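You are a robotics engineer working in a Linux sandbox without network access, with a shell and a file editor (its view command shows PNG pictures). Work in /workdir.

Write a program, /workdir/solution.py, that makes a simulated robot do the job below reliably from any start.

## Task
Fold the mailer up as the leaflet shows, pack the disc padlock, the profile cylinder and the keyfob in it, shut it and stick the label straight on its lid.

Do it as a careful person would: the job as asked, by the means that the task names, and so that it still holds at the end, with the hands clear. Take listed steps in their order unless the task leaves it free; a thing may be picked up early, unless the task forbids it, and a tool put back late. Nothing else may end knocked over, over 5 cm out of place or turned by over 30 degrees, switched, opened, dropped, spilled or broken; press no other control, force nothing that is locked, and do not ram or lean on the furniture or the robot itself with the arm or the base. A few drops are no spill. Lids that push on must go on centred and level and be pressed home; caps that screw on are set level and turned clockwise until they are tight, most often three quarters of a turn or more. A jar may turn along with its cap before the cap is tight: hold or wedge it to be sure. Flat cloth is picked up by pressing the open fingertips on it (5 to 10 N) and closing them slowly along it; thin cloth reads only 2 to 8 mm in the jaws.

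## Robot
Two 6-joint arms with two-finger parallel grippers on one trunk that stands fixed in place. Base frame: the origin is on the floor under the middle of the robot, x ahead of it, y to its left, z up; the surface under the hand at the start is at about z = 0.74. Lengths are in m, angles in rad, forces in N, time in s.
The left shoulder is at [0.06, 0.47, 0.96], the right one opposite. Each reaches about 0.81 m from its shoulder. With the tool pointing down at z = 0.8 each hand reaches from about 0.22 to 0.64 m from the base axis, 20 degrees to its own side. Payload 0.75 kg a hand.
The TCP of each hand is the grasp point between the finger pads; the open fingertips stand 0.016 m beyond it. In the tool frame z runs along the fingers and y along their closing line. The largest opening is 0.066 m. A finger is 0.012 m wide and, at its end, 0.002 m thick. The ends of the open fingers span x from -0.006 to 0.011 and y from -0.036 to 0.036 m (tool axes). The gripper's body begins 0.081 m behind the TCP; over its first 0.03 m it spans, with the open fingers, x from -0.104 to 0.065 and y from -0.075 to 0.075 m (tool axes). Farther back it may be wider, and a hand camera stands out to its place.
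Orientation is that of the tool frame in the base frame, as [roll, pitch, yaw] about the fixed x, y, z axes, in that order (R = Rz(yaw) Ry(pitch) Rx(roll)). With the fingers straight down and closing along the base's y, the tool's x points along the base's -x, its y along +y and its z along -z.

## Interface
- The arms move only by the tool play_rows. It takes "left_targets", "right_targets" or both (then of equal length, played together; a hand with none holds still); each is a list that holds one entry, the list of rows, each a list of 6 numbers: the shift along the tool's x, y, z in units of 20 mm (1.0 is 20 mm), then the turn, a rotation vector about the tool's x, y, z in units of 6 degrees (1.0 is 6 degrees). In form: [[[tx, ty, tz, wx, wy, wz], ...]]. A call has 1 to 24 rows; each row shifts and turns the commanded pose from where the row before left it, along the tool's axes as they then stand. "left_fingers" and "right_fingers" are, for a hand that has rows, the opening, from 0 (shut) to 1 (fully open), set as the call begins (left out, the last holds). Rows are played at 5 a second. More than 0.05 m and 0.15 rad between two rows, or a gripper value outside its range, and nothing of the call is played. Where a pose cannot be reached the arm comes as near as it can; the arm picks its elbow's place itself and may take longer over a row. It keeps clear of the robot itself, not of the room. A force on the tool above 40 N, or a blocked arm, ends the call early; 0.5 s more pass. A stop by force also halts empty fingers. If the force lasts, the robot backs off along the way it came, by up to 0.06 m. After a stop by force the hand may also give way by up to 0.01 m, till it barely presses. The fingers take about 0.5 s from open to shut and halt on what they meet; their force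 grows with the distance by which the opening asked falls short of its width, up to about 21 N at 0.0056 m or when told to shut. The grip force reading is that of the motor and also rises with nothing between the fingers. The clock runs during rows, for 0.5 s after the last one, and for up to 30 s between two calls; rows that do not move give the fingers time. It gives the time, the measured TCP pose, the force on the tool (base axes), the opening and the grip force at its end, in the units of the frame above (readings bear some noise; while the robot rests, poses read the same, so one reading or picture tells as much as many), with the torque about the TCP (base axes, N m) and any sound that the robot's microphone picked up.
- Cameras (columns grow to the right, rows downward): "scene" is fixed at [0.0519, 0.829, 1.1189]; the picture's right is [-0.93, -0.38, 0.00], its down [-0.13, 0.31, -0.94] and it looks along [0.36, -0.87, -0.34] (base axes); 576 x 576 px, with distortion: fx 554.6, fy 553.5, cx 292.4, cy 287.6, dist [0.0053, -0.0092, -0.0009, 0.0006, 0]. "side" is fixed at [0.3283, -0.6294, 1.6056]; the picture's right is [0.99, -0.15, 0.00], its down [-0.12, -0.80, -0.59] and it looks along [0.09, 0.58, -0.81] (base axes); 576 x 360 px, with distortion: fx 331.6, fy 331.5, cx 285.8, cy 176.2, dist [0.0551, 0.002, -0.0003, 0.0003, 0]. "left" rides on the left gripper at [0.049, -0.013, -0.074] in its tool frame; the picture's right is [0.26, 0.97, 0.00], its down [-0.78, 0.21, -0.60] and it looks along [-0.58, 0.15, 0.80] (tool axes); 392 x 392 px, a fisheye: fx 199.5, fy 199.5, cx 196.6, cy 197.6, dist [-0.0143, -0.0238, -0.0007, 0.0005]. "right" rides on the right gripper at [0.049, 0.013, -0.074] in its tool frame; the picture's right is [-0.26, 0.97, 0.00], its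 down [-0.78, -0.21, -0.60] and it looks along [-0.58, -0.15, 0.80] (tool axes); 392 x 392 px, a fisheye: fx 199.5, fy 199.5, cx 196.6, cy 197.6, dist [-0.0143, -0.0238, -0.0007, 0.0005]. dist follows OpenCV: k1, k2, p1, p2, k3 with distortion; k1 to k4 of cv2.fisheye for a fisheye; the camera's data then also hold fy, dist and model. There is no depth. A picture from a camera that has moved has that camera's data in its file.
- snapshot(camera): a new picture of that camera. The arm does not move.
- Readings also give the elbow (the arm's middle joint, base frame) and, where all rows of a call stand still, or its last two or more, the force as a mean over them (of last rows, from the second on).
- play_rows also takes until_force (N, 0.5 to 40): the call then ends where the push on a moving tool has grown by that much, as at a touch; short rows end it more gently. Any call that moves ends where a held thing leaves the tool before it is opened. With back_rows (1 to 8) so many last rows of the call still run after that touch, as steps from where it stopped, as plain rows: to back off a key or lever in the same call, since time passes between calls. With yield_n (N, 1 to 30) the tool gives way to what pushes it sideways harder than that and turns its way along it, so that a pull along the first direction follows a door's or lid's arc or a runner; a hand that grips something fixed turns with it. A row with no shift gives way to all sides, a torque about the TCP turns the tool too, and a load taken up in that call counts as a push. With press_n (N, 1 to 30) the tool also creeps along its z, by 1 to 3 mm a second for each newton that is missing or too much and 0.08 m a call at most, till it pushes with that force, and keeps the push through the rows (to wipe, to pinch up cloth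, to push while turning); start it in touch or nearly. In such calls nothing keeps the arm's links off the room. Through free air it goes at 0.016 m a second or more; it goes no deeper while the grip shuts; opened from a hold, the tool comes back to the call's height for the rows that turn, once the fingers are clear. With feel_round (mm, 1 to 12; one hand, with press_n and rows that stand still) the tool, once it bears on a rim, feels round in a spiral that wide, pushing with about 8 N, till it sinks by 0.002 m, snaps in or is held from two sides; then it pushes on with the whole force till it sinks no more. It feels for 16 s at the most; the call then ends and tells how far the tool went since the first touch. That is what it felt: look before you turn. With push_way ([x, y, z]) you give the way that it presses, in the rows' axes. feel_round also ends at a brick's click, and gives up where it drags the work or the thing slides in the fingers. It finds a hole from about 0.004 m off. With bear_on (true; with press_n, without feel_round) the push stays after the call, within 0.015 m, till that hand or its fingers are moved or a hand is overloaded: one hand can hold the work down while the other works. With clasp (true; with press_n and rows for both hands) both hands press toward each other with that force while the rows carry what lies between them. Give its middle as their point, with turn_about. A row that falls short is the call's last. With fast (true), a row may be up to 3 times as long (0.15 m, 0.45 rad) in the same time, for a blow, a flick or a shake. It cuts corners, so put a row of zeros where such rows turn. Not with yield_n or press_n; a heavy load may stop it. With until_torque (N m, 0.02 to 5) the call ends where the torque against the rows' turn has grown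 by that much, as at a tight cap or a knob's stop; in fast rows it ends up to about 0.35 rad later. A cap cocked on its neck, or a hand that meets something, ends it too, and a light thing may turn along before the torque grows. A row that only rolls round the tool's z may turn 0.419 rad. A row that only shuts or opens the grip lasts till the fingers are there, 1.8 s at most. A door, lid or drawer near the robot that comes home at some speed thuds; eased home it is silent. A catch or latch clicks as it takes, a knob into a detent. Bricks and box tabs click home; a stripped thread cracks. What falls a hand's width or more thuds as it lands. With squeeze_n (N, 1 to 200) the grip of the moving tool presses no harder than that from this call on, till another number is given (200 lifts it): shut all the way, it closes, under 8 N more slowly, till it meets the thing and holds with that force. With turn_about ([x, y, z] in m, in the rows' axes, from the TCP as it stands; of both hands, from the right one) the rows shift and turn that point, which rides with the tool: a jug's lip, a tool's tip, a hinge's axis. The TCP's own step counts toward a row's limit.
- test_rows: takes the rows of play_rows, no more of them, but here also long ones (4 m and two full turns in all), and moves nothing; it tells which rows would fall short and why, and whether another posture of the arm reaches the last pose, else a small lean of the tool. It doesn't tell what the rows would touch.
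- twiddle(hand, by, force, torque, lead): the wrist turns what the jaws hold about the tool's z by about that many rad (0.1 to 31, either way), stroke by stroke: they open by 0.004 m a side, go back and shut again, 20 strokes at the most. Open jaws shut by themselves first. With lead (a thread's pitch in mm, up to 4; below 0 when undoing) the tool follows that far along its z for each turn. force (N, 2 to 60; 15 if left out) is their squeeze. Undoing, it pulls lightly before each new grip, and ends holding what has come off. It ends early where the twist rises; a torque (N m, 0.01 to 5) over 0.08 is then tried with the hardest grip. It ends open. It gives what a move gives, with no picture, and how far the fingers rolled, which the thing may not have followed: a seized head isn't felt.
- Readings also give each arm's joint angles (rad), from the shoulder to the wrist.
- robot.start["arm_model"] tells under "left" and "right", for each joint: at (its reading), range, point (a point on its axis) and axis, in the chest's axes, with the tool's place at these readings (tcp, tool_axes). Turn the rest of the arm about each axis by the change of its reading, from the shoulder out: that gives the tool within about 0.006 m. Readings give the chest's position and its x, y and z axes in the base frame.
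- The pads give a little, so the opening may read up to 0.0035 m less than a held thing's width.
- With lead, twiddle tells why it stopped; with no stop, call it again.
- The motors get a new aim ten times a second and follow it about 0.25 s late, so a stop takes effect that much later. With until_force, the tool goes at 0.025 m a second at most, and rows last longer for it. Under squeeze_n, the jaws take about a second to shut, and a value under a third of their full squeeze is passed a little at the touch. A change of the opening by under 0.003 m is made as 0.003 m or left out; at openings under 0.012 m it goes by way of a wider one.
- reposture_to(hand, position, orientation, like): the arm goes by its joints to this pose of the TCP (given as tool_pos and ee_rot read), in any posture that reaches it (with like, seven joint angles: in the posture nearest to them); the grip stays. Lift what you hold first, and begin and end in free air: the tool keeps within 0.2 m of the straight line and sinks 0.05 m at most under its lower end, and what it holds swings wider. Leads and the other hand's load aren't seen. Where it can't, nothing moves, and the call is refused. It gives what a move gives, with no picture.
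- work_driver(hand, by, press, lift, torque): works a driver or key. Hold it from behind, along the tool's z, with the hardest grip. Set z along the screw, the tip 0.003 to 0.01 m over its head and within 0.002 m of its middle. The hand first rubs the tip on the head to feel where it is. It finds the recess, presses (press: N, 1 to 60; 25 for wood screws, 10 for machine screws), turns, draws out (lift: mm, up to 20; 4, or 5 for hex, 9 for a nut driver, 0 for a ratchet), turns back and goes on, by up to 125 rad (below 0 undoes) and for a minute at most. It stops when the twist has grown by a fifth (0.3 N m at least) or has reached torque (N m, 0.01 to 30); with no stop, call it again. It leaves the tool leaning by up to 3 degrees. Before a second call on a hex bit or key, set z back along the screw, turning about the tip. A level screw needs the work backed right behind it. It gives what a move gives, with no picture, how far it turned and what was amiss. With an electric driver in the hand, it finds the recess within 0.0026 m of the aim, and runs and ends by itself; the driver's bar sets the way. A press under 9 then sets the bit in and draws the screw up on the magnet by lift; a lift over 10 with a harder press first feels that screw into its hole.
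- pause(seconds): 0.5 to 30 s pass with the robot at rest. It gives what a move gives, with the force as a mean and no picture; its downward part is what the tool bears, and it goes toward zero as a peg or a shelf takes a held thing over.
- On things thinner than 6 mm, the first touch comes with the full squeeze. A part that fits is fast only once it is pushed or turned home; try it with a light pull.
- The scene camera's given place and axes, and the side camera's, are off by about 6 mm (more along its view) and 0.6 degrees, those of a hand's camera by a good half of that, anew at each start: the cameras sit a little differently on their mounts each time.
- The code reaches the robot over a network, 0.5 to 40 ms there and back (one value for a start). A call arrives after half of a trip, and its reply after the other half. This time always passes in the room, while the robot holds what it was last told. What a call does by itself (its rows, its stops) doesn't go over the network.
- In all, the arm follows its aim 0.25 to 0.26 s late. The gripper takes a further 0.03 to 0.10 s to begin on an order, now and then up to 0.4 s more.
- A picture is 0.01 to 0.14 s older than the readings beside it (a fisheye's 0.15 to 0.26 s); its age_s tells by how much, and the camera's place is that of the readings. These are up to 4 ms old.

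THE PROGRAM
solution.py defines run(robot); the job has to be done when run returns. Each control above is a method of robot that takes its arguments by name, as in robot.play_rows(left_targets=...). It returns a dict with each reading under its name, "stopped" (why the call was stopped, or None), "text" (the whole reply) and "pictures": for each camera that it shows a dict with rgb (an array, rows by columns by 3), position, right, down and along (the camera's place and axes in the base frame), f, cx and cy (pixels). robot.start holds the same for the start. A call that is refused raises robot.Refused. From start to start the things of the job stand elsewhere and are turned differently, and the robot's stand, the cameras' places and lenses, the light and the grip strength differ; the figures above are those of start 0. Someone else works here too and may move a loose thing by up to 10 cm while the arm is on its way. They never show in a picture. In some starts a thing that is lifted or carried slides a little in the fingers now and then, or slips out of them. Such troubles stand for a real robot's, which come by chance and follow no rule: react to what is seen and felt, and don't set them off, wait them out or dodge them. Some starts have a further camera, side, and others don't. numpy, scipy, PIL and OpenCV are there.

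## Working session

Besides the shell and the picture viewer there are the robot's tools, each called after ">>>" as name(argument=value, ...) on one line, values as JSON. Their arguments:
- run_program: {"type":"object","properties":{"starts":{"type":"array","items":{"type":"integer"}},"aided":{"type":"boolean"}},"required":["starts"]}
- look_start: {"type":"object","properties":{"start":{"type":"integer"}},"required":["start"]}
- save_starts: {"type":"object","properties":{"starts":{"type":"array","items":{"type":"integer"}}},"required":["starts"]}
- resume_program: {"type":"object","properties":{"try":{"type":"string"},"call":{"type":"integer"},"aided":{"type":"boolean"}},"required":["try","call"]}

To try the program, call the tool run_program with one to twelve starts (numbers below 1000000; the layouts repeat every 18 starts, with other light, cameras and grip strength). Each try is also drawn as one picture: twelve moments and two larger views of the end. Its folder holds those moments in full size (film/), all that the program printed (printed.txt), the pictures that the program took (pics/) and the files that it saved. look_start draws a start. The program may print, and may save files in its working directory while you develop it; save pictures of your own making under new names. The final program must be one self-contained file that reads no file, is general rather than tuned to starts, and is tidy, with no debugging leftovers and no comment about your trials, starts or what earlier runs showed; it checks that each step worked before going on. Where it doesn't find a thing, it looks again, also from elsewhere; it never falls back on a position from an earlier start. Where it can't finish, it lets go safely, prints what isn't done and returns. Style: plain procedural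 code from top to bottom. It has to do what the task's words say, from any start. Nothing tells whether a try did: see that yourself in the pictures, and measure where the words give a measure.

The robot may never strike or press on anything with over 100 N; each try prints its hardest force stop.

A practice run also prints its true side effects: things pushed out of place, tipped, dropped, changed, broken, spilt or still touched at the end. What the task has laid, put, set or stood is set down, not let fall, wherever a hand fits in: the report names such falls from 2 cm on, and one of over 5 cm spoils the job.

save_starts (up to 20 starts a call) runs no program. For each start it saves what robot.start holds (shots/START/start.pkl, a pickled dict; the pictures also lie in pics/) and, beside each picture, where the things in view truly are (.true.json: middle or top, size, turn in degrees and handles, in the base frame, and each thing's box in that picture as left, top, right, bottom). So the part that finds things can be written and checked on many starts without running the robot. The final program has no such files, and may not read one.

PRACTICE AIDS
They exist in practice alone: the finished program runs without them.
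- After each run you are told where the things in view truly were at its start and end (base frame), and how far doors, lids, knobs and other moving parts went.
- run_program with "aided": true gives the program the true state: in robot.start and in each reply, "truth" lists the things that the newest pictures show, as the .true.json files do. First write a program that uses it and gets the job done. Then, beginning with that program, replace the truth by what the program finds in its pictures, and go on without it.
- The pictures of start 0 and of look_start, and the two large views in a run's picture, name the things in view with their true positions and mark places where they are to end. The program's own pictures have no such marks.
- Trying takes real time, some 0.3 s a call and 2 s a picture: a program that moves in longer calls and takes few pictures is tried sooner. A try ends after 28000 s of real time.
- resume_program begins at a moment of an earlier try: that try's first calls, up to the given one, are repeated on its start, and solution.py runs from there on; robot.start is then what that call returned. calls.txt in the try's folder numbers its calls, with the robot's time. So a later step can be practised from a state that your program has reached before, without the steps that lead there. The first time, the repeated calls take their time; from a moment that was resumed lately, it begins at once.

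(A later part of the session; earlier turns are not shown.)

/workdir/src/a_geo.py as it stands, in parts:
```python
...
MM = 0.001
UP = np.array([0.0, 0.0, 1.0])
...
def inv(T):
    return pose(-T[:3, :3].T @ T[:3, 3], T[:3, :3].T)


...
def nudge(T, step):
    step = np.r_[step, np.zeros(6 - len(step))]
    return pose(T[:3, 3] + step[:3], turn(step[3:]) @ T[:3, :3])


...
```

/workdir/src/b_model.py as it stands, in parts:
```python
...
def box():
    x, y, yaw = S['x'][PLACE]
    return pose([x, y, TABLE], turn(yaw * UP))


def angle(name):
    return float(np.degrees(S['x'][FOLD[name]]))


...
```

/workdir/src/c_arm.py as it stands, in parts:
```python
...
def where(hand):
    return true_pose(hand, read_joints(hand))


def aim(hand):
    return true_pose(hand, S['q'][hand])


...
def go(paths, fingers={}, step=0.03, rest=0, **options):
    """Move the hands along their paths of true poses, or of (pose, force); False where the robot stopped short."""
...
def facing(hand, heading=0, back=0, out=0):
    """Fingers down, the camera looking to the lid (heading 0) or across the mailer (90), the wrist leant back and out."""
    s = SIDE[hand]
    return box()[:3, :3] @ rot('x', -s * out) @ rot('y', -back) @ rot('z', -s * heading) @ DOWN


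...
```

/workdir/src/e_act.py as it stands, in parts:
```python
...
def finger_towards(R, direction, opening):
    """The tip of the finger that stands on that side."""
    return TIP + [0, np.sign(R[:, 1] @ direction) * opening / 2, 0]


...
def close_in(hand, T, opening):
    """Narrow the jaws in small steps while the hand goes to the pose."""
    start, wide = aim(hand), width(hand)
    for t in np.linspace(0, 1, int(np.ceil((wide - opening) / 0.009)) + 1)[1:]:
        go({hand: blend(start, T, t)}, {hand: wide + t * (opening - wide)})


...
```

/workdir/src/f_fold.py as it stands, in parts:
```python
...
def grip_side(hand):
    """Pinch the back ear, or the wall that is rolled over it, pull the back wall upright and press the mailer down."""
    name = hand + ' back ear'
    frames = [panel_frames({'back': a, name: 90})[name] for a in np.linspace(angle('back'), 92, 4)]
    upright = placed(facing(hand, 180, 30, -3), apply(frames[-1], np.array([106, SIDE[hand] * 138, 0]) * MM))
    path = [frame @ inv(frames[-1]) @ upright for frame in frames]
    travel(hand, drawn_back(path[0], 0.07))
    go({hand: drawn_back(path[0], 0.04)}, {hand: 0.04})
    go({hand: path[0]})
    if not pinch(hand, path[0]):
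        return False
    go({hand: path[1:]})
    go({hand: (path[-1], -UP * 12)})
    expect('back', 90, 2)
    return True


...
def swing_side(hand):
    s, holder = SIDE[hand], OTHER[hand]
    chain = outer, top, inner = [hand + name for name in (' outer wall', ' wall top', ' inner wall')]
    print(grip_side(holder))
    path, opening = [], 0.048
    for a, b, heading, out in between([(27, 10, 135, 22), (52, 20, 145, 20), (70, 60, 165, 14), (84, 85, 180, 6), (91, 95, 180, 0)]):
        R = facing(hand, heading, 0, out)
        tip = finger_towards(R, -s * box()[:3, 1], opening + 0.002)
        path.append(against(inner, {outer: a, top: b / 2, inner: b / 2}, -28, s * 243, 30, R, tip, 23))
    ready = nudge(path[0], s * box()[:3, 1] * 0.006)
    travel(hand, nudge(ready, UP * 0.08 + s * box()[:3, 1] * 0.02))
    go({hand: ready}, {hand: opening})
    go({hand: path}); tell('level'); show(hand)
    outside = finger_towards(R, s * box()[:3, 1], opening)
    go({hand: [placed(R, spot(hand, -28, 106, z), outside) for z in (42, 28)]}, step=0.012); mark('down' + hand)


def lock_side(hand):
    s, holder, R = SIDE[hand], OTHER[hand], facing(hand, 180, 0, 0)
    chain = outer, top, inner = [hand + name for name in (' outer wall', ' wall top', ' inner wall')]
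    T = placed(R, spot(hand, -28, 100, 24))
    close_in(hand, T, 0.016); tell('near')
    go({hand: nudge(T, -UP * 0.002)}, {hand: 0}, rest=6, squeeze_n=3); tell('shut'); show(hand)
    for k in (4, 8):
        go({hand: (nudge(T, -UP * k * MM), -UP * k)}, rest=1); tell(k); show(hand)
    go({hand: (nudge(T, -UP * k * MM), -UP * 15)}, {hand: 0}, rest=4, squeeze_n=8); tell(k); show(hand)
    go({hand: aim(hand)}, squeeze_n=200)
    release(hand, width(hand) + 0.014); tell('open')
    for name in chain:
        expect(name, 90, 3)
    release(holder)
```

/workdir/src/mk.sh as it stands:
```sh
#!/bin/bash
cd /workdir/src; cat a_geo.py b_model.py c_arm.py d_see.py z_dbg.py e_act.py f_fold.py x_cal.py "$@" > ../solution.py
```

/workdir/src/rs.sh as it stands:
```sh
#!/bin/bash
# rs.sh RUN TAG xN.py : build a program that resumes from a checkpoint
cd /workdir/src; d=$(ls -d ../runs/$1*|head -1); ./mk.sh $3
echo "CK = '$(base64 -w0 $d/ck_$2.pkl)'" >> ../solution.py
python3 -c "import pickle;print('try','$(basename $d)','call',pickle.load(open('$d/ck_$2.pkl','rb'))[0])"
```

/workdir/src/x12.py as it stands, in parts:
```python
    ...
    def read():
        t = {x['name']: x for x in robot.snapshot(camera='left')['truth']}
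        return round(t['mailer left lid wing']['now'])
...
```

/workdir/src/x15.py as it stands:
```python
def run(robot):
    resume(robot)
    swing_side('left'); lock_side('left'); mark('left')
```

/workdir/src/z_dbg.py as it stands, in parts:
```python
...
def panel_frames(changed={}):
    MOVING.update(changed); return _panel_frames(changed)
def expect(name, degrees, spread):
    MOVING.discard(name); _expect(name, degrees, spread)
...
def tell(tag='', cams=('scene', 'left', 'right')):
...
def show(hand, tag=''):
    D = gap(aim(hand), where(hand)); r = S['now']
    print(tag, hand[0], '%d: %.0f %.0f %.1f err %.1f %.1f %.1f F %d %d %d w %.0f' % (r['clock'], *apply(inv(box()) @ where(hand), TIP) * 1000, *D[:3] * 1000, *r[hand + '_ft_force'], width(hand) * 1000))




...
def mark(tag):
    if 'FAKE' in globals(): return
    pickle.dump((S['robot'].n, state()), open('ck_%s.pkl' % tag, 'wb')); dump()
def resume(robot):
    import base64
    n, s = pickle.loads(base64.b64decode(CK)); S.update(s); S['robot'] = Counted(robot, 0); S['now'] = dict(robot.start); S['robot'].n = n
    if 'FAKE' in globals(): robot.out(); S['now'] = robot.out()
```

>>> resume_program(try="039_start12", call=373, aided=true)

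```text
start 12: the program ran to its end; ended at 572 s after 55 calls; force stops 1, the hardest at 41 N; side effects: none; picture: runs/044_start12/film.png
truly, at the start (base frame, m): mailer middle [0.336, 0.004, 0.741], turned -64.0 degrees; disc padlock middle [0.687, 0.405, 0.749], turned -6.0 degrees; mailer inside top [0.34, 0.006, 0.743], turned -64.0 degrees; profile cylinder middle [0.541, 0.304, 0.748], turned 146.0 degrees; keyfob middle [0.681, 0.216, 0.748], turned 13.0 degrees; label middle [0.5, -0.33, 0.815], turned -95.0 degrees; mailer right outer wall middle [0.396, -0.119, 0.741], turned to 0.0 degrees (shut 90.0, open 0.0); mailer front wall middle [0.251, -0.038, 0.741], turned to 0.0 degrees (shut 90.0, open 0.0); mailer left lid wing middle [0.454, 0.192, 0.741], turned to 0.0 degrees (shut 90.0, open 0.0); mailer back wall middle [0.422, 0.046, 0.741], turned to -0.0 degrees (shut 90.0, open 0.0); mailer right front ear middle [0.308, -0.152, 0.741], turned to -0.0 degrees (shut 90.0, open 0.0); mailer right wall top middle [0.412, -0.152, 0.741], turned to 0.0 degrees (shut 90.0, open 0.0); mailer right back ear middle [0.476, -0.07, 0.741], turned to 0.0 degrees (shut 90.0, open 0.0); mailer left back ear middle [0.364, 0.159, 0.741], turned to 0.0 degrees (shut 90.0, open 0.0); mailer right inner wall middle [0.428, -0.185, 0.741], turned to 0.0 degrees (shut 90.0, open 0.0); mailer left outer wall middle [0.276, 0.127, 0.741], turned to 0.0 degrees (shut 90.0, open 0.0)
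truly, at the end (base frame, m): mailer middle [0.399, 0.031, 0.741], turned -77.0 degrees; disc padlock middle [0.687, 0.405, 0.749], turned -6.0 degrees; mailer inside top [0.403, 0.032, 0.743], turned -77.0 degrees; profile cylinder middle [0.541, 0.304, 0.748], turned 146.0 degrees; keyfob middle [0.681, 0.216, 0.748], turned 13.0 degrees; label middle [0.5, -0.33, 0.815], turned -95.0 degrees; mailer left inner wall middle [0.362, 0.187, 0.798], turned to 81.2 degrees (shut 90.0, open 0.0); mailer left wall top middle [0.36, 0.196, 0.765], turned to 10.3 degrees (shut 90.0, open 0.0); mailer left lid wing middle [0.44, 0.16, 0.869], turned to 4.7 degrees (shut 90.0, open 0.0); mailer right front ear middle [0.386, -0.071, 0.775], turned to 97.7 degrees (shut 90.0, open 0.0); mailer left outer wall middle [0.368, 0.162, 0.753], turned to 19.3 degrees (shut 90.0, open 0.0); mailer left front ear middle [0.342, 0.118, 0.775], turned to 93.7 degrees (shut 90.0, open 0.0); mailer left back ear middle [0.413, 0.135, 0.776], turned to 92.8 degrees (shut 90.0, open 0.0); mailer right lid wing middle [0.495, -0.067, 0.869], turned to 0.1 degrees (shut 90.0, open 0.0); mailer right back ear middle [0.457, -0.056, 0.776], turned to 93.6 degrees (shut 90.0, open 0.0); mailer lid middle [0.469, 0.047, 0.868], turned to 2.3 degrees (shut 90.0, open 0.0)
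truly, parts that move: mailer right outer wall turns from 90 (shut) to 0 (open) degrees: 0 at the start, 0 to 0.6 on the way, 0 at the end; mailer front wall turns from 90 (shut) to 0 (open) degrees: 0 at the start, 0 to 88.2 on the way, 88.1 at the end; mailer left lid wing turns from 90 (shut) to 0 (open) degrees: 0 at the start, 0 to 6.7 on the way, 4.7 at the end; mailer back wall turns from 90 (shut) to 0 (open) degrees: -0 at the start, -0 to 92.2 on the way, 86.6 at the end; mailer right front ear turns from 90 (shut) to 0 (open) degrees: -0 at the start, -0 to 98.1 on the way, 97.7 at the end; mailer right wall top turns from 90 (shut) to 0 (open) degrees: 0 at the start, -0.1 to 0 on the way, -0.1 at the end; mailer right back ear turns from 90 (shut) to 0 (open) degrees: 0 at the start, 0 to 115.7 on the way, 93.6 at the end; mailer left back ear turns from 90 (shut) to 0 (open) degrees: 0 at the start, 0 to 94.2 on the way, 92.8 at the end
True
level t552 (12 -60 12 tilt 0) back=92 front=87 LOW=28 LWT=26 LIW=74 LFE=93 LW=7 RBE=116 RFE=98
 l 552: -23 107 65.2 err 5.5 20.7 -4.7 F -11 19 4 w 46
   ! 553.4 stopped in row 4 (left hand): the force on the tool passed its limit at 41 N (the readings are from after the stop); the commanded pose is now the measured one []
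near t557 (10 -55 13 tilt 0) back=92 front=88 LOW=7 LWT=19 LIW=125 LBE=93 LFE=94 RBE=110 RFE=98
shut t559 (10 -55 13 tilt 0) back=92 front=88 LWT=16 LIW=117 LBE=93 LFE=94 RBE=110 RFE=98
 l 559: -24 98 27.0 err 3.6 -1.9 5.0 F -2 3 2 w 0
4 t560 (10 -55 13 tilt 0) back=92 front=88 LWT=16 LIW=121 LBE=93 LFE=94 RBE=110 RFE=98
 l 560: -25 98 23.7 err 3.1 -1.7 3.7 F 0 0 4 w 0
8 t562 (10 -55 13 tilt 0) back=92 front=88 LWT=16 LIW=129 LBE=93 LFE=94 RBE=110 RFE=98
 l 562: -26 99 18.9 err 2.4 -1.0 2.9 F 2 -1 6 w 0
8 t564 (10 -55 13 tilt 0) back=92 front=88 LWT=16 LIW=136 LBE=93 LFE=94 RBE=110 RFE=98
 l 564: -29 102 13.2 err -0.7 2.4 -2.8 F 1 0 7 w 0
open t569 (10 -55 13 tilt 0) back=92 front=88 LOW=19 LWT=10 LIW=81 LFE=94 LW=5 RBE=110 RFE=98
```

```bash
cd /workdir/src; python3 - <<'E'
s=open('f_fold.py').read()
s=s.replace("np.linspace(angle('back'), 92, 4)","np.linspace(angle('back'), 85, 4)").replace("facing(hand, 180, 30, -3), apply","facing(hand, 180, 26, -3), apply").replace("expect('back', 90, 2)","expect('back', 85, 2)")
s=s.replace("    outside = finger_towards(R, s * box()[:3, 1], opening)\n","""    go({holder: (panel_frames({'back': 89})['back'] @ inv(panel_frames()['back']) @ aim(holder), -UP * 12)})
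    expect('back', 89, 2)
    outside = finger_towards(R, s * box()[:3, 1], opening)
""")
open('f_fold.py','w').write(s)
E
./rs.sh 039 startedleft x15.py;  python3 fake.py 12 | grep -v '^--' | grep -v True | grep -v 'left [oiw]' | grep -v feeder
```

```text
try 039_start12 call 373
   18.7 CLOSE left front ear left 1 [-28. 100.  20.]
   21.7 CLOSE left front ear left 1 [-28. 100.  16.]
calls 37 time 29.6
```

>>> resume_program(try="039_start12", call=373, aided=true)

```text
start 12: the program ran to its end; ended at 575 s after 56 calls; force stops 0; side effects: none; picture: runs/045_start12/film.png
truly, at the start (base frame, m): mailer middle [0.336, 0.004, 0.741], turned -64.0 degrees; disc padlock middle [0.687, 0.405, 0.749], turned -6.0 degrees; mailer inside top [0.34, 0.006, 0.743], turned -64.0 degrees; profile cylinder middle [0.541, 0.304, 0.748], turned 146.0 degrees; keyfob middle [0.681, 0.216, 0.748], turned 13.0 degrees; label middle [0.5, -0.33, 0.815], turned -95.0 degrees; mailer right outer wall middle [0.396, -0.119, 0.741], turned to 0.0 degrees (shut 90.0, open 0.0); mailer front wall middle [0.251, -0.038, 0.741], turned to 0.0 degrees (shut 90.0, open 0.0); mailer left lid wing middle [0.454, 0.192, 0.741], turned to 0.0 degrees (shut 90.0, open 0.0); mailer back wall middle [0.422, 0.046, 0.741], turned to -0.0 degrees (shut 90.0, open 0.0); mailer right front ear middle [0.308, -0.152, 0.741], turned to -0.0 degrees (shut 90.0, open 0.0); mailer right wall top middle [0.412, -0.152, 0.741], turned to 0.0 degrees (shut 90.0, open 0.0); mailer right back ear middle [0.476, -0.07, 0.741], turned to 0.0 degrees (shut 90.0, open 0.0); mailer left back ear middle [0.364, 0.159, 0.741], turned to 0.0 degrees (shut 90.0, open 0.0);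 mailer right inner wall middle [0.428, -0.185, 0.741], turned to 0.0 degrees (shut 90.0, open 0.0); mailer left outer wall middle [0.276, 0.127, 0.741], turned to 0.0 degrees (shut 90.0, open 0.0)
truly, at the end (base frame, m): mailer middle [0.385, 0.088, 0.741], turned -89.0 degrees; disc padlock middle [0.687, 0.405, 0.749], turned -6.0 degrees; mailer inside top [0.389, 0.088, 0.743], turned -89.0 degrees; profile cylinder middle [0.541, 0.304, 0.748], turned 146.0 degrees; keyfob middle [0.681, 0.216, 0.748], turned 13.0 degrees; label middle [0.5, -0.33, 0.815], turned -95.0 degrees; mailer left inner wall middle [0.383, 0.2, 0.808], turned to 59.7 degrees (shut 90.0, open 0.0); mailer left front ear middle [0.348, 0.188, 0.775], turned to 89.6 degrees (shut 90.0, open 0.0); mailer left wall top middle [0.383, 0.233, 0.797], turned to 54.6 degrees (shut 90.0, open 0.0); mailer left outer wall middle [0.383, 0.213, 0.768], turned to 50.7 degrees (shut 90.0, open 0.0); mailer right front ear middle [0.351, -0.009, 0.775], turned to 97.9 degrees (shut 90.0, open 0.0); mailer right lid wing middle [0.455, -0.028, 0.869], turned to 0.1 degrees (shut 90.0, open 0.0); mailer left back ear middle [0.42, 0.189, 0.776], turned to 89.4 degrees (shut 90.0, open 0.0); mailer right back ear middle [0.423, -0.011, 0.776], turned to 90.6 degrees (shut 90.0, open 0.0); mailer left lid wing middle [0.453, 0.206, 0.869], turned to -3.0 degrees (shut 90.0, open 0.0); mailer front wall middle [0.322, 0.087, 0.775], turned to 87.9 degrees (shut 90.0, open 0.0)
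truly, parts that move: mailer right outer wall turns from 90 (shut) to 0 (open) degrees: 0 at the start, 0 to 0.6 on the way, 0 at the end; mailer front wall turns from 90 (shut) to 0 (open) degrees: 0 at the start, 0 to 88.2 on the way, 87.9 at the end; mailer left lid wing turns from 90 (shut) to 0 (open) degrees: 0 at the start, -3 to 4.3 on the way, -3 at the end; mailer back wall turns from 90 (shut) to 0 (open) degrees: -0 at the start, -0 to 86.6 on the way, 86.6 at the end; mailer right front ear turns from 90 (shut) to 0 (open) degrees: -0 at the start, -0 to 98.1 on the way, 97.9 at the end; mailer right wall top turns from 90 (shut) to 0 (open) degrees: 0 at the start, -0.1 to 0 on the way, -0.1 at the end; mailer right back ear turns from 90 (shut) to 0 (open) degrees: 0 at the start, 0 to 93.4 on the way, 90.6 at the end; mailer left back ear turns from 90 (shut) to 0 (open) degrees: 0 at the start, 0 to 92.6 on the way, 89.4 at the end
True
level t552 (-4 1 2 tilt 0) back=87 front=88 LOW=90 LWT=72 LIW=21 LBE=93 LFE=94 RBE=91 RFE=98
 l 552: -25 88 70.8 err 2.9 2.2 0.7 F -5 7 2 w 48
near t559 (-4 0 2 tilt 0) back=91 front=89 LOW=89 LWT=91 LIW=73 LBE=90 LFE=90 RBE=92 RFE=98
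shut t561 (-4 0 2 tilt 0) back=92 front=89 LOW=89 LWT=91 LIW=73 LBE=90 LFE=90 RBE=92 RFE=98
 l 561: -26 93 27.2 err 1.5 -7.2 5.1 F 0 -2 10 w 21
4 t562 (-4 1 1 tilt 0) back=90 front=87 LOW=89 LWT=91 LIW=73 LBE=90 LFE=90 RBE=91 RFE=98
 l 562: -27 93 22.7 err 0.4 -7.2 2.7 F 1 -3 10 w 23
8 t564 (-4 1 1 tilt 0) back=91 front=87 LOW=89 LWT=91 LIW=73 LBE=90 LFE=90 RBE=91 RFE=98
 l 564: -28 92 17.5 err -0.1 -7.5 1.4 F 3 -6 10 w 24
8 t566 (-4 1 1 tilt 0) back=91 front=87 LOW=89 LWT=90 LIW=74 LBE=90 LFE=90 RBE=91 RFE=98
 l 566: -29 92 16.2 err -0.7 -7.6 0.1 F 6 -9 14 w 24
open t571 (-5 3 1 tilt 0) back=92 front=88 LOW=51 LWT=55 LIW=60 LBE=89 LFE=90 LW=-3 RBE=90 RFE=98
```

```bash
cd /workdir/src; python3 - <<'E'
s=open('f_fold.py').read()
a=s.index("    close_in(hand, T, 0.016); tell('near')"); b=s.index("    go({hand: aim(hand)}, squeeze_n=200)")
s=s[:a]+'''    close_in(hand, T, 0.02)
    go({hand: [nudge(T, UP * 0.004), nudge(T, UP * 0.008)]}, {hand: 0}, rest=5, squeeze_n=12); tell('shut'); show(hand)
    T = where(hand)
    go({hand: T}, {hand: 0}, rest=2, squeeze_n=5); tell('light'); show(hand)
    for k in (4, 8, 12):
        go({hand: (nudge(T, -UP * k * MM), -UP * 8)}, rest=1); tell(k); show(hand)
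'''+s[b:]
open('f_fold.py','w').write(s)
E
cat > x15.py <<'E'
def run(robot):
    resume(robot)
    lock_side('left'); mark('left')
E
./rs.sh 045 downleft x15.py;  python3 fake.py 12 | grep -v '^--' | grep -v True | grep -v 'left [oiw]' | grep -v feeder; grep -c . ../runs/045_start12/calls.txt; head -2 ../runs/045_start12/calls.txt
```

```text
try 045_start12 call 396
   7.2 CLOSE left front ear left 5 [-28. 100.  32.]
calls 20 time 18.0
429
1 1.2 s reposture_to
2 2.7 s reposture_to
```

```bash
cd /workdir/src; ls -la; wc -l *.py; cat mk.sh rs.sh; cat x15.py
```

```text
total 124
drwxr-xr-x 2 agent agent  4096 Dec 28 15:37 .
drwxr-xr-x 9 agent agent  4096 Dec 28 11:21 ..
-rw-r--r-- 1 agent agent  1616 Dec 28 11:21 a_geo.py
-rw-r--r-- 1 agent agent  3424 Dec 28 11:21 b_model.py
-rw-r--r-- 1 agent agent  8528 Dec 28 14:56 c_arm.py
-rw-r--r-- 1 agent agent 12733 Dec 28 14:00 d_see.py
-rw-r--r-- 1 agent agent  7578 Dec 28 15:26 e_act.py
-rw-r--r-- 1 agent agent  7590 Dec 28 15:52 f_fold.py
-rw-r--r-- 1 agent agent  2219 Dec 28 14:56 fake.py
-rwxr-xr-x 1 agent agent   130 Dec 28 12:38 mk.sh
-rwxr-xr-x 1 agent agent   308 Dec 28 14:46 rs.sh
-rw-r--r-- 1 agent agent  1303 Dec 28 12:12 x10.py
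-rw-r--r-- 1 agent agent   728 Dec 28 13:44 x11.py
-rw-r--r-- 1 agent agent  1507 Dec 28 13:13 x12.py
-rw-r--r-- 1 agent agent  1456 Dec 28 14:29 x13.py
-rw-r--r-- 1 agent agent   514 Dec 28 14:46 x14.py
-rw-r--r-- 1 agent agent    70 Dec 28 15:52 x15.py
-rw-r--r-- 1 agent agent   876 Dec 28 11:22 x6.py
-rw-r--r-- 1 agent agent  1023 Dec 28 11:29 x7.py
-rw-r--r-- 1 agent agent  1685 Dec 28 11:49 x8.py
-rw-r--r-- 1 agent agent  1765 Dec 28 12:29 x9.py
-rw-r--r-- 1 agent agent  1786 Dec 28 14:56 x_cal.py
-rw-r--r-- 1 agent agent  7345 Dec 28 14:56 z_dbg.py
   74 a_geo.py
   78 b_model.py
  207 c_arm.py
  238 d_see.py
  158 e_act.py
  178 f_fold.py
   36 fake.py
   20 x10.py
   23 x11.py
   29 x12.py
   33 x13.py
   14 x14.py
    3 x15.py
   15 x6.py
   19 x7.py
   27 x8.py
   28 x9.py
   30 x_cal.py
  127 z_dbg.py
 1337 total
#!/bin/bash
cd /workdir/src; cat a_geo.py b_model.py c_arm.py d_see.py z_dbg.py e_act.py f_fold.py x_cal.py "$@" > ../solution.py
#!/bin/bash
# rs.sh RUN TAG xN.py : build a program that resumes from a checkpoint
cd /workdir/src; d=$(ls -d ../runs/$1*|head -1); ./mk.sh $3
echo "CK = '$(base64 -w0 $d/ck_$2.pkl)'" >> ../solution.py
python3 -c "import pickle;print('try','$(basename $d)','call',pickle.load(open('$d/ck_$2.pkl','rb'))[0])"
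def run(robot):
    resume(robot)
    lock_side('left'); mark('left')
```

```bash
cd /workdir/src; cat a_geo.py b_model.py
```

```text
import numpy as np
import cv2
from scipy.spatial.transform import Rotation

HANDS = ('left', 'right')
SIDE = {'left': 1, 'right': -1}
OTHER = {'left': 'right', 'right': 'left'}
TABLE = 0.74
CARD = 0.003
MM = 0.001
UP = np.array([0.0, 0.0, 1.0])
S = {}


# ---------------------------------------------------------------- geometry

def turn(vector):
    return cv2.Rodrigues(np.asarray(vector, float))[0]


def rot(axis, degrees):
    return turn(np.radians(degrees) * np.eye(3)['xyz'.index(axis)])


def rotvec(R):
    return Rotation.from_matrix(R).as_rotvec()


def pose(p, R=np.eye(3)):
    T = np.eye(4)
    T[:3, :3], T[:3, 3] = R, p
    return T


def inv(T):
    return pose(-T[:3, :3].T @ T[:3, 3], T[:3, :3].T)


def apply(T, points):
    return np.asarray(points) @ T[:3, :3].T + T[:3, 3]


def gap(A, B):
    """Shift and turn from pose A to pose B, in base axes."""
    return np.r_[B[:3, 3] - A[:3, 3], rotvec(B[:3, :3] @ A[:3, :3].T)]


def nudge(T, step):
    step = np.r_[step, np.zeros(6 - len(step))]
    return pose(T[:3, 3] + step[:3], turn(step[3:]) @ T[:3, :3])


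def blend(A, B, t):
    return nudge(A, t * gap(A, B))


def unit(v):
    return v / (np.linalg.norm(v, axis=-1, keepdims=True) + 1e-12)


def nearest_rotation(M):
    u, _, v = np.linalg.svd(M)
    return u @ v


def inside(polygon, points):
    hit = np.zeros(points.shape[:-1], bool)
    x, y = points[..., 0], points[..., 1]
    for a, b in zip(polygon, np.roll(polygon, -1, 0)):
        if a[1] != b[1]:
            hit ^= ((a[1] > y) != (b[1] > y)) & (x < a[0] + (y - a[1]) * (b[0] - a[0]) / (b[1] - a[1]))
    return hit


# ---------------------------------------------------------------- the mailer
# Its frame lies under the middle of the base, x towards the lid, y to the left. Outlines are in mm on the flat blank.

def mirror_x(points):
    return [(-x, y) for x, y in points[::-1]]


def mirror_y(points):
    return [(x, -y) for x, y in points[::-1]]


def make_panels():
    """name: (parent, point on the crease, axis of the crease, outline)"""
    ear = [(65, 100), (127, 100), (124.4, 133.8), (110.7, 158.4), (68.5, 158.4), (65, 155)]
    wing = [(131.5, 92), (243, 92), (222, 150.6), (183, 150.6), (165.5, 139.7), (149, 126), (137.3, 110.5)]
    tuck = [(309.6, 70), (306.3, 78.3), (300.5, 84.7), (290, 88), (248.3, 88)]
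    front = [(-61.5, 100), (-128.5, 100), (-128.5, 12), (-120, 8)]
    panels = {
        'base': (None, (0, 0), (0, 0), [(-61.5, -103.2), (61.5, -103.2), (61.5, 103.2), (-61.5, 103.2)]),
        'back': ('base', (61.5, 0), (0, -1), [(61.5, -100), (128.6, -100), (128.6, 100), (61.5, 100)]),
        'front': ('base', (-61.5, 0), (0, 1), front + [(-117.5, 0)] + mirror_y(front)),
        'lid': ('back', (128.6, 0), (0, -1), [(128.6, -92), (248.3, -92), (248.3, 92), (128.6, 92)]),
        'tuck': ('lid', (248.3, 0), (0, -1), tuck + mirror_y(tuck)),
    }
    for side, s in SIDE.items():
        for name, parent, y, outline in (
                ('outer wall', 'base', 103.2, [(-62.6, 103.2), (62.6, 103.2), (62.6, 172), (-62.6, 172)]),
                ('wall top', side + ' outer wall', 170.2, [(-58.4, 170.2), (58.4, 170.2), (58.4, 177), (-58.4, 177)]),
                ('inner wall', side + ' wall top', 177, [(-58.4, 177), (58.4, 177), (55.4, 243), (-55.4, 243)]),
                ('back ear', 'back', 100, ear), ('front ear', 'front', 100, mirror_x(ear)), ('wing', 'lid', 92, wing)):
            panels[side + ' ' + name] = (parent, (0, s * y), (s, 0), outline if s > 0 else mirror_y(outline))
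    return {n: (parent, np.r_[point, 0] * MM, np.r_[axis, 0.0], np.array(outline) * MM)
            for n, (parent, point, axis, outline) in panels.items()}


PANELS = make_panels()
NAMES = list(PANELS)
SLOTS = np.array([(x, y) for x in (-32.3, 32.3) for y in (-97.5, 97.5)]) * MM

# What is estimated: per arm six joint offsets and a shift of its foot, the mailer's x, y and yaw, and its fold angles.
OFFSETS = {'left': slice(0, 6), 'right': slice(9, 15)}
FOOT = {'left': slice(6, 9), 'right': slice(15, 18)}
PLACE = slice(18, 21)
FOLD = {name: 21 + i for i, name in enumerate(NAMES)}


def box():
    x, y, yaw = S['x'][PLACE]
    return pose([x, y, TABLE], turn(yaw * UP))


def angle(name):
    return float(np.degrees(S['x'][FOLD[name]]))


def panel_frames(changed={}):
    """For each panel, the pose that takes points of the flat blank's middle plane to the base frame."""
    frames = {}
    for name, (parent, point, axis, _) in PANELS.items():
        R = turn(np.radians(changed.get(name, angle(name))) * axis)
        frames[name] = frames[parent] @ pose(point - R @ point, R) if parent else box() @ pose(UP * CARD / 2)
    return frames


def believe(index, value, spread):
    S['x'][index] = value
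    S['P'][index, :] = S['P'][:, index] = 0
    S['P'][index, index] = spread ** 2


def expect(name, degrees, spread):
    believe(FOLD[name], np.radians(degrees), np.radians(spread))


def may_have_slid(distance):
    S['P'][PLACE, PLACE] += np.diag([distance, distance, distance / 0.12]) ** 2
```

```bash
cd /workdir/src; cat c_arm.py e_act.py
```

```text
# ---------------------------------------------------------------- the arms
# The joints are soft, so each command is set ahead of the aim by what friction, weight and a wanted push take up.

USED = [0, 1, 3, 4, 5, 6]
RUB = np.array([2.4, 3.0, 3.0, 2.3, 3.8, 3.0]) / 1000
RUB_PER_LOAD = np.array([0, 1.25, 1.1, 2.5, 0, 0]) / 1000
SAG = np.array([0, 2.05, 2.0, 9.2, 4.5, 5.0]) / 1000
STIFFNESS = np.array([43, 265, 227, 78, 37, 10.4])
DOWN = np.diag([-1.0, 1.0, -1.0])
TIP = np.array([4, 0, 16]) * MM
OPENING = 0.066
NO_FORCE = np.zeros(3)


def learn_arm(model):
    shoulder_height = UP * S['now']['chest position'][2]
    return {'at': np.array(model['at'])[USED], 'range': np.array(model['range'])[USED],
            'point': np.array(model['point'])[USED] + shoulder_height, 'axis': unit(np.array(model['axis'])[USED]),
            'tool': pose(model['tcp'] + shoulder_height, nearest_rotation(np.array(model['tool_axes']).T))}


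def forward(hand, q):
    """Tool pose, its Jacobian and the joints' places."""
    arm, T, points, axes = S['arm'][hand], np.eye(4), [], []
    for point, axis, change in zip(arm['point'], arm['axis'], q - arm['at']):
        points.append(apply(T, point))
        axes.append(T[:3, :3] @ axis)
        R = turn(axis * change)
        T = T @ pose(point - R @ point, R)
    T, points, axes = T @ arm['tool'], np.array(points), np.array(axes)
    return T, np.r_[np.cross(axes, T[:3, 3] - points).T, axes.T], points


def inverse(hand, T, q):
    """Joint angles near q for the pose T, and by how much they miss it."""
    limits = S['arm'][hand]['range']
    for _ in range(40):
        A, J, _ = forward(hand, q)
        miss = gap(A, T)
        if np.abs(miss).max() < 2e-5:
            break
        step = np.linalg.solve(J.T @ J + 1e-5 * np.eye(6), J.T @ miss)
        q = np.clip(q + step * min(1, 0.4 / np.abs(step).max()), limits[:, 0], limits[:, 1])
    return q, np.linalg.norm(miss[:3]) + 0.1 * np.linalg.norm(miss[3:])


def weight_torques(hand, q):
    T, J, points = forward(hand, q)
    torques = np.zeros(6)
    for centre, count, weight in ((points[2], 2, 7.85), (points[4], 4, 6.87), (apply(T, [-0.01, 0, -0.1]), 6, 8.83)):
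        torques[:count] += weight * np.cross(J[3:, :count].T, centre - points[:count]) @ UP * -1
    return torques


def reading(hand):
    return pose(S['now'][hand + '_tool_pos'], Rotation.from_euler('xyz', S['now'][hand + '_ee_rot']).as_matrix())


def read_joints(hand):
    return inverse(hand, reading(hand), np.array(S['now'][hand + '_joint angles'])[USED])[0]


def width(hand):
    return S['now'][hand + '_gripper_width']


def true_pose(hand, q):
    return nudge(forward(hand, q + S['x'][OFFSETS[hand]])[0], S['x'][FOOT[hand]])


def true_joints(hand, T, q):
    offsets = S['x'][OFFSETS[hand]]
    q, miss = inverse(hand, nudge(T, -S['x'][FOOT[hand]]), q + offsets)
    return q - offsets, miss


def where(hand):
    return true_pose(hand, read_joints(hand))


def aim(hand):
    return true_pose(hand, S['q'][hand])


def take_over(hand, commanded):
    """Go on from where the hand stands, with its command at this pose."""
    q = S['q'][hand] = read_joints(hand)
    torques = weight_torques(hand, q)
    lead = inverse(hand, commanded, q)[0] + SAG * torques - q
    S['commanded'][hand], S['force'][hand] = commanded, NO_FORCE
    S['way'][hand] = np.clip(lead / (RUB + RUB_PER_LOAD * abs(torques)), -1, 1)


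def repose(hand, q):
    T = forward(hand, q)[0]
    trace('repose', hand, q)
    S['now'] = S['robot'].reposture_to(hand=hand, position=T[:3, 3].tolist(), like=np.insert(q, 2, 0).tolist(),
                                       orientation=Rotation.from_matrix(T[:3, :3]).as_euler('xyz').tolist())
    trace('played')
    take_over(hand, reading(hand) if S['now']['stopped'] else T)


def posture(hand, T, bend=1):
    """Joint angles for a pose, with the wrist bent down (1) or up (-1)."""
    found = []
    for twist in (-2, 0, 2):
        for roll in (-2, 0, 2):
            q, miss = true_joints(hand, T, np.array([0.6, 0.5, 1.7, twist, 0.8 * bend, roll]))
            found.append((round(miss, 3), q[4] * bend < 0, tuple(q)))
    return np.array(min(found)[2])


def column(hand, q):
    """Postures that lead from this one straight up, till the hand is clear of the standing lid."""
    T, _, points = forward(hand, q)
    rise, postures = max(0, 1.29 - points[4][2]), [q]
    for height in np.linspace(0, rise, int(rise / 0.13) + 2)[1:]:
        postures.append(inverse(hand, nudge(T, UP * height), postures[-1])[0])
    return postures


def withdraw(hand):
    for q in column(hand, S['q'][hand])[1:]:
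        repose(hand, q)


def travel(hand, T, bend=1):
    """Go to a pose in free air by the joints; longer ways lead up, across and down."""
    postures = column(hand, posture(hand, T, bend))
    if abs(postures[0] - S['q'][hand]).max() < 0.3:
        return repose(hand, postures[0])
    withdraw(hand)
    for q in postures[::-1]:
        repose(hand, q)


def subdivide(paths, step, turn_step):
    """Cut the hands' paths of (pose, force) into equally many steps."""
    count = max(len(path) for path in paths.values())
    paths = {hand: path + path[-1:] * (count - len(path)) for hand, path in paths.items()}
    fine = {hand: [] for hand in paths}
    for k in range(1, count):
        pairs = {hand: (*path[k - 1], *path[k]) for hand, path in paths.items()}
        changes = [np.r_[gap(A, B), g - f].reshape(3, 3) for A, f, B, g in pairs.values()]
        n = max(1, int(np.ceil((np.linalg.norm(changes, axis=2) / [step, turn_step, 2.5]).max())))
        for hand, (A, f, B, g) in pairs.items():
            fine[hand] += [(blend(A, B, t), f + t * (g - f)) for t in np.arange(1, n + 1) / n]
    return fine


def row(A, B):
    D = inv(A) @ B
    return np.r_[D[:3, 3] / 0.02, np.degrees(rotvec(D[:3, :3])) / 6].tolist()


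def command_for(hand, T, force):
    """The next command on the hand's way, for it to be at T and push with that force at its fingertips."""
    q, miss = true_joints(hand, T, S['q'][hand])
    trace('reach', hand, T, q, miss)
    torques, J = weight_torques(hand, q), forward(hand, q + S['x'][OFFSETS[hand]])[1]
    S['way'][hand] = np.clip(S['way'][hand] + (q - S['q'][hand]) / 0.001, -1, 1)
    S['q'][hand], S['force'][hand] = q, force
    push = J.T @ np.r_[force, np.cross(T[:3, :3] @ TIP, force)] / STIFFNESS
    return forward(hand, q + S['way'][hand] * (RUB + RUB_PER_LOAD * abs(torques)) - SAG * torques + push)[0]


def go(paths, fingers={}, step=0.03, rest=0, **options):
    """Move the hands along their paths of true poses, or of (pose, force); False where the robot stopped short."""
    paths = {hand: [(aim(hand), S['force'][hand])] + [point if isinstance(point, tuple) else (point, NO_FORCE)
                                                      for point in (path if isinstance(path, list) else [path])]
             for hand, path in paths.items()}
    commands = {hand: [(T, NO_FORCE) for T in [S['commanded'][hand]] + [command_for(hand, *point) for point in path]]
                for hand, path in subdivide(paths, step, 0.11).items()}
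    commands = {hand: [S['commanded'][hand]] + [T for T, _ in path + path[-1:] * rest]
                for hand, path in subdivide(commands, 0.049, 0.148).items()}
    for first in range(0, len(next(iter(commands.values()))) - 1, 24):
        arguments = dict(options)
        for hand, path in commands.items():
            part = path[first:first + 25]
            arguments[hand + '_targets'] = [[row(A, B) for A, B in zip(part, part[1:])]]
            S['commanded'][hand] = part[-1]
            if hand in fingers:
                arguments[hand + '_fingers'] = float(np.clip(fingers[hand] / OPENING, 0, 1))
        S['now'] = S['robot'].play_rows(**arguments)
        trace('played')
        if S['now']['stopped'] or 'out of reach' in S['now']['text']:
            for hand in HANDS:
                take_over(hand, reading(hand))
            return False
    return True


def facing(hand, heading=0, back=0, out=0):
    """Fingers down, the camera looking to the lid (heading 0) or across the mailer (90), the wrist leant back and out."""
    s = SIDE[hand]
    return box()[:3, :3] @ rot('x', -s * out) @ rot('y', -back) @ rot('z', -s * heading) @ DOWN


def spot(hand, x, y, z):
    """A point in mm in the mailer's frame, y counted towards that hand's side."""
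    return apply(box(), np.array([x, SIDE[hand] * y, z]) * MM)


def placed(R, target, point=TIP):
    return pose(target - R @ point, R)




# ---------------------------------------------------------------- working the card

def leading(R, direction, opening=0.0):
    """The corner of the fingertips that is foremost in that direction."""
    x, y, _ = np.tanh(6 * R.T @ direction)
    return TIP + [x * 0.0055, y * (opening / 2 + 0.001), 0]


def crease(name, changed={}):
    """A point on the panel's crease and the crease's direction."""
    frame = panel_frames(changed)[name]
    return apply(frame, PANELS[name][1]), frame[:3, :3] @ PANELS[name][2]


def on_panel(name, changed, x, y, lift=0.0):
    """Where the blank's point (x, y), lifted off the card's middle plane, is with the panel folded so far (mm)."""
    return apply(panel_frames(changed)[name], np.array([x, y, lift]) * MM)


def hold(hand, x, y, out, back=0, opening=0.05, heading=90):
    """Press the mailer to the table with the fingertips."""
    R = facing(hand, heading, back, out)
    T = placed(R, spot(hand, x, y, 3), leading(R, -UP) * [1, 0, 1])
    travel(hand, nudge(drawn_back(T, 0.07), UP * 0.04))
    go({hand: nudge(T, UP * 0.008)}, {hand: opening})
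    go({hand: [T, (T, -UP * 15)]}, step=0.004)


def let_go(hand):
    T = aim(hand)
    go({hand: [T, nudge(T, UP * 0.004), nudge(drawn_back(T, 0.07), UP * 0.04)]})


def push_braced(hand, stages, **options):
    """Go through the stages (pose, force) while the holding hand pushes the other way, so that the mailer stays."""
    other = OTHER[hand]
    return go({hand: stages, other: [(aim(other), -UP * 15 - force * [0.7, 0.7, 0]) for _, force in stages]}, **options)


def flick(hand, name, x, y, R, shares, degrees, force=7):
    """Raise a panel that lies flat by the friction of a fingertip against its edge; the creases share the turn."""
    point, axis = crease(name)
    edge = on_panel(name, dict.fromkeys(shares, 0), x, y, -1.5)
    outward = unit(edge - point - axis * ((edge - point) @ axis))
    tip = finger_towards(R, outward, OPENING)
    outside = placed(R, edge + outward * 0.006, tip)
    travel(hand, nudge(outside, UP * 0.09))
    go({hand: nudge(outside, UP * 0.006)}, {hand: OPENING})
    go({hand: [outside, (outside, -UP * 6)]}, step=0.004, rest=1)
    sunk = UP * gap(outside, where(hand))[2]
    T = placed(R, edge + sunk, tip)
    push_braced(hand, [(T, -UP * 6 - outward * 9), (T, -UP * 4 - outward * force)], rest=1)
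    stages = []
    for a in np.r_[1, 3, 5, np.linspace(8, degrees, int(degrees / 6))]:
        radial = turn(axis * np.radians(a)) @ outward
        T = placed(R, on_panel(name, {n: share * a for n, share in shares.items()}, x, y, -1.5) + sunk, tip)
        stages.append((T, -radial * force + np.cross(axis, radial) * 1.5))
    push_braced(hand, stages + [(nudge(T, radial * 0.012 + UP * rise), NO_FORCE) for rise in (0, 0.02)])
    for n, share in shares.items():
        expect(n, share * degrees * 0.52 - 3, 8)


def between(stages, step=8):
    """The stages' rows with others in between, so that no number changes by more than the step."""
    stages = np.array(stages, float)
    return np.concatenate([stages[:1]] + [np.linspace(a, b, int(abs(b - a).max() / step) + 2)[1:] for a, b in zip(stages, stages[1:])])


def finger_towards(R, direction, opening):
    """The tip of the finger that stands on that side."""
    return TIP + [0, np.sign(R[:, 1] @ direction) * opening / 2, 0]


def against(name, changed, x, y, depth, R, tip, slant):
    """The pose in which a finger bears on the panel's outer face: with its tip so far (mm) from the edge's point (x, y),
    or, where the finger's face leans over the panel, with that face on the edge."""
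    frame = panel_frames(changed)[name]
    point, axis = crease(name, changed)
    edge = apply(frame, np.array([x, y, -1.5]) * MM)
    radial, face = (unit(v - axis * (v @ axis)) for v in (edge - point, R @ rot('x', slant * np.sign(tip[1])) @ -UP))
    return placed(R, edge - depth * MM * (face if face @ frame[:3, 2] > 0 else radial), tip)


def insist(hand, T, limit=0.012):
    """Make up for what the card's spring holds the hand back by."""
    lead = np.zeros(3)
    for _ in range(2):
        lead += gap(where(hand), T)[:3]
        go({hand: nudge(T, unit(lead) * min(limit, np.linalg.norm(lead)))}, rest=1)


def close_in(hand, T, opening):
    """Narrow the jaws in small steps while the hand goes to the pose."""
    start, wide = aim(hand), width(hand)
    for t in np.linspace(0, 1, int(np.ceil((wide - opening) / 0.009)) + 1)[1:]:
        go({hand: blend(start, T, t)}, {hand: wide + t * (opening - wide)})


def astride(name, x, y, towards, changed, flip):
    """The pose with the panel between the fingertips at the blank's point (x, y), the wrist in that direction on the blank."""
    frame = panel_frames(changed)[name]
    z, closing = -frame[:3, :3] @ np.r_[np.cos(np.radians(towards)), np.sin(np.radians(towards)), 0], flip * frame[:3, 2]
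    return placed(np.c_[np.cross(closing, z), closing, z], apply(frame, np.array([x, y, 0]) * MM))


def drawn_back(T, distance):
    return T @ pose([0, 0, -distance])


def pinch(hand, T):
    """Shut the jaws at this pose; True where they hold card."""
    go({hand: T}, {hand: 0}, rest=4)
    return 0.0008 < width(hand) < 0.013


def scoop(hand, name, x, edge, T):
    """Slip the lower finger along the table under the edge of a flap that stands a little off it."""
    R = T[:3, :3]
    outside, under = (placed(R, spot(hand, x, y, 5), finger_towards(R, -UP, OPENING)) for y in (edge + 10, edge - 12))
    travel(hand, nudge(outside, UP * 0.07))
    go({hand: nudge(outside, UP * 0.01)}, {hand: OPENING})
    go({hand: [outside, under]}, step=0.008)


def steer(name, x, y, flip, creases, stages):
    """Poses that carry a pinched panel through stages of the wrist's direction on the blank and these creases' angles."""
    return [astride(name, x, y, towards, dict(zip(creases, degrees)), flip) for towards, *degrees in between(stages, 6)]


def wait(seconds):
    S['now'] = S['robot'].pause(seconds=seconds)


def drag(x, y, yaw, at, stance=(0, 10, 15)):
    """Slide the mailer over the table under both hands."""
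    start, grips = S['x'][PLACE].copy(), {}
    for hand in HANDS:
        grips[hand] = placed(box()[:3, :3].T @ facing(hand, *stance), spot(hand, *at, 3))
        travel(hand, nudge(grips[hand], UP * 0.09))
    go({hand: nudge(T, UP * 0.004) for hand, T in grips.items()}, dict.fromkeys(HANDS, 0))
    go({hand: [T, (T, -UP * 10)] for hand, T in grips.items()}, step=0.004)
    before = [apply(inv(box()) @ where(hand), TIP) for hand in HANDS]
    paths = {hand: [] for hand in HANDS}
    for t in np.linspace(0, 1, 9)[1:]:
        last, S['x'][PLACE] = box(), start + t * (np.array([x, y, yaw]) - start)
        for hand, T in grips.items():
            step = apply(box() @ inv(last) @ T, TIP) - apply(T, TIP)
            grips[hand] = nudge(T, step)
            paths[hand].append((grips[hand], -UP * 10 + unit(step) * min(4, np.linalg.norm(step) / 0.001)))
    slack = {hand: unit(gap(path[0][0], path[-1][0])[:3]) * 0.006 for hand, path in paths.items()}
    go({hand: [(nudge(T, slack[hand]), force) for T, force in path] for hand, path in paths.items()}, step=0.012, rest=1)
    after = [apply(where(hand), TIP) - slack[hand] for hand in HANDS]
    yaw = np.angle(complex(*(after[0] - after[1])[:2]) / complex(*(before[0] - before[1])[:2]))
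    S['x'][PLACE] = np.r_[(np.mean(after, 0) - turn(yaw * UP) @ np.mean(before, 0))[:2], yaw]
    go({hand: [where(hand), nudge(where(hand), UP * 0.005), nudge(where(hand), UP * 0.09)] for hand in HANDS})
    may_have_slid(0.015)
```

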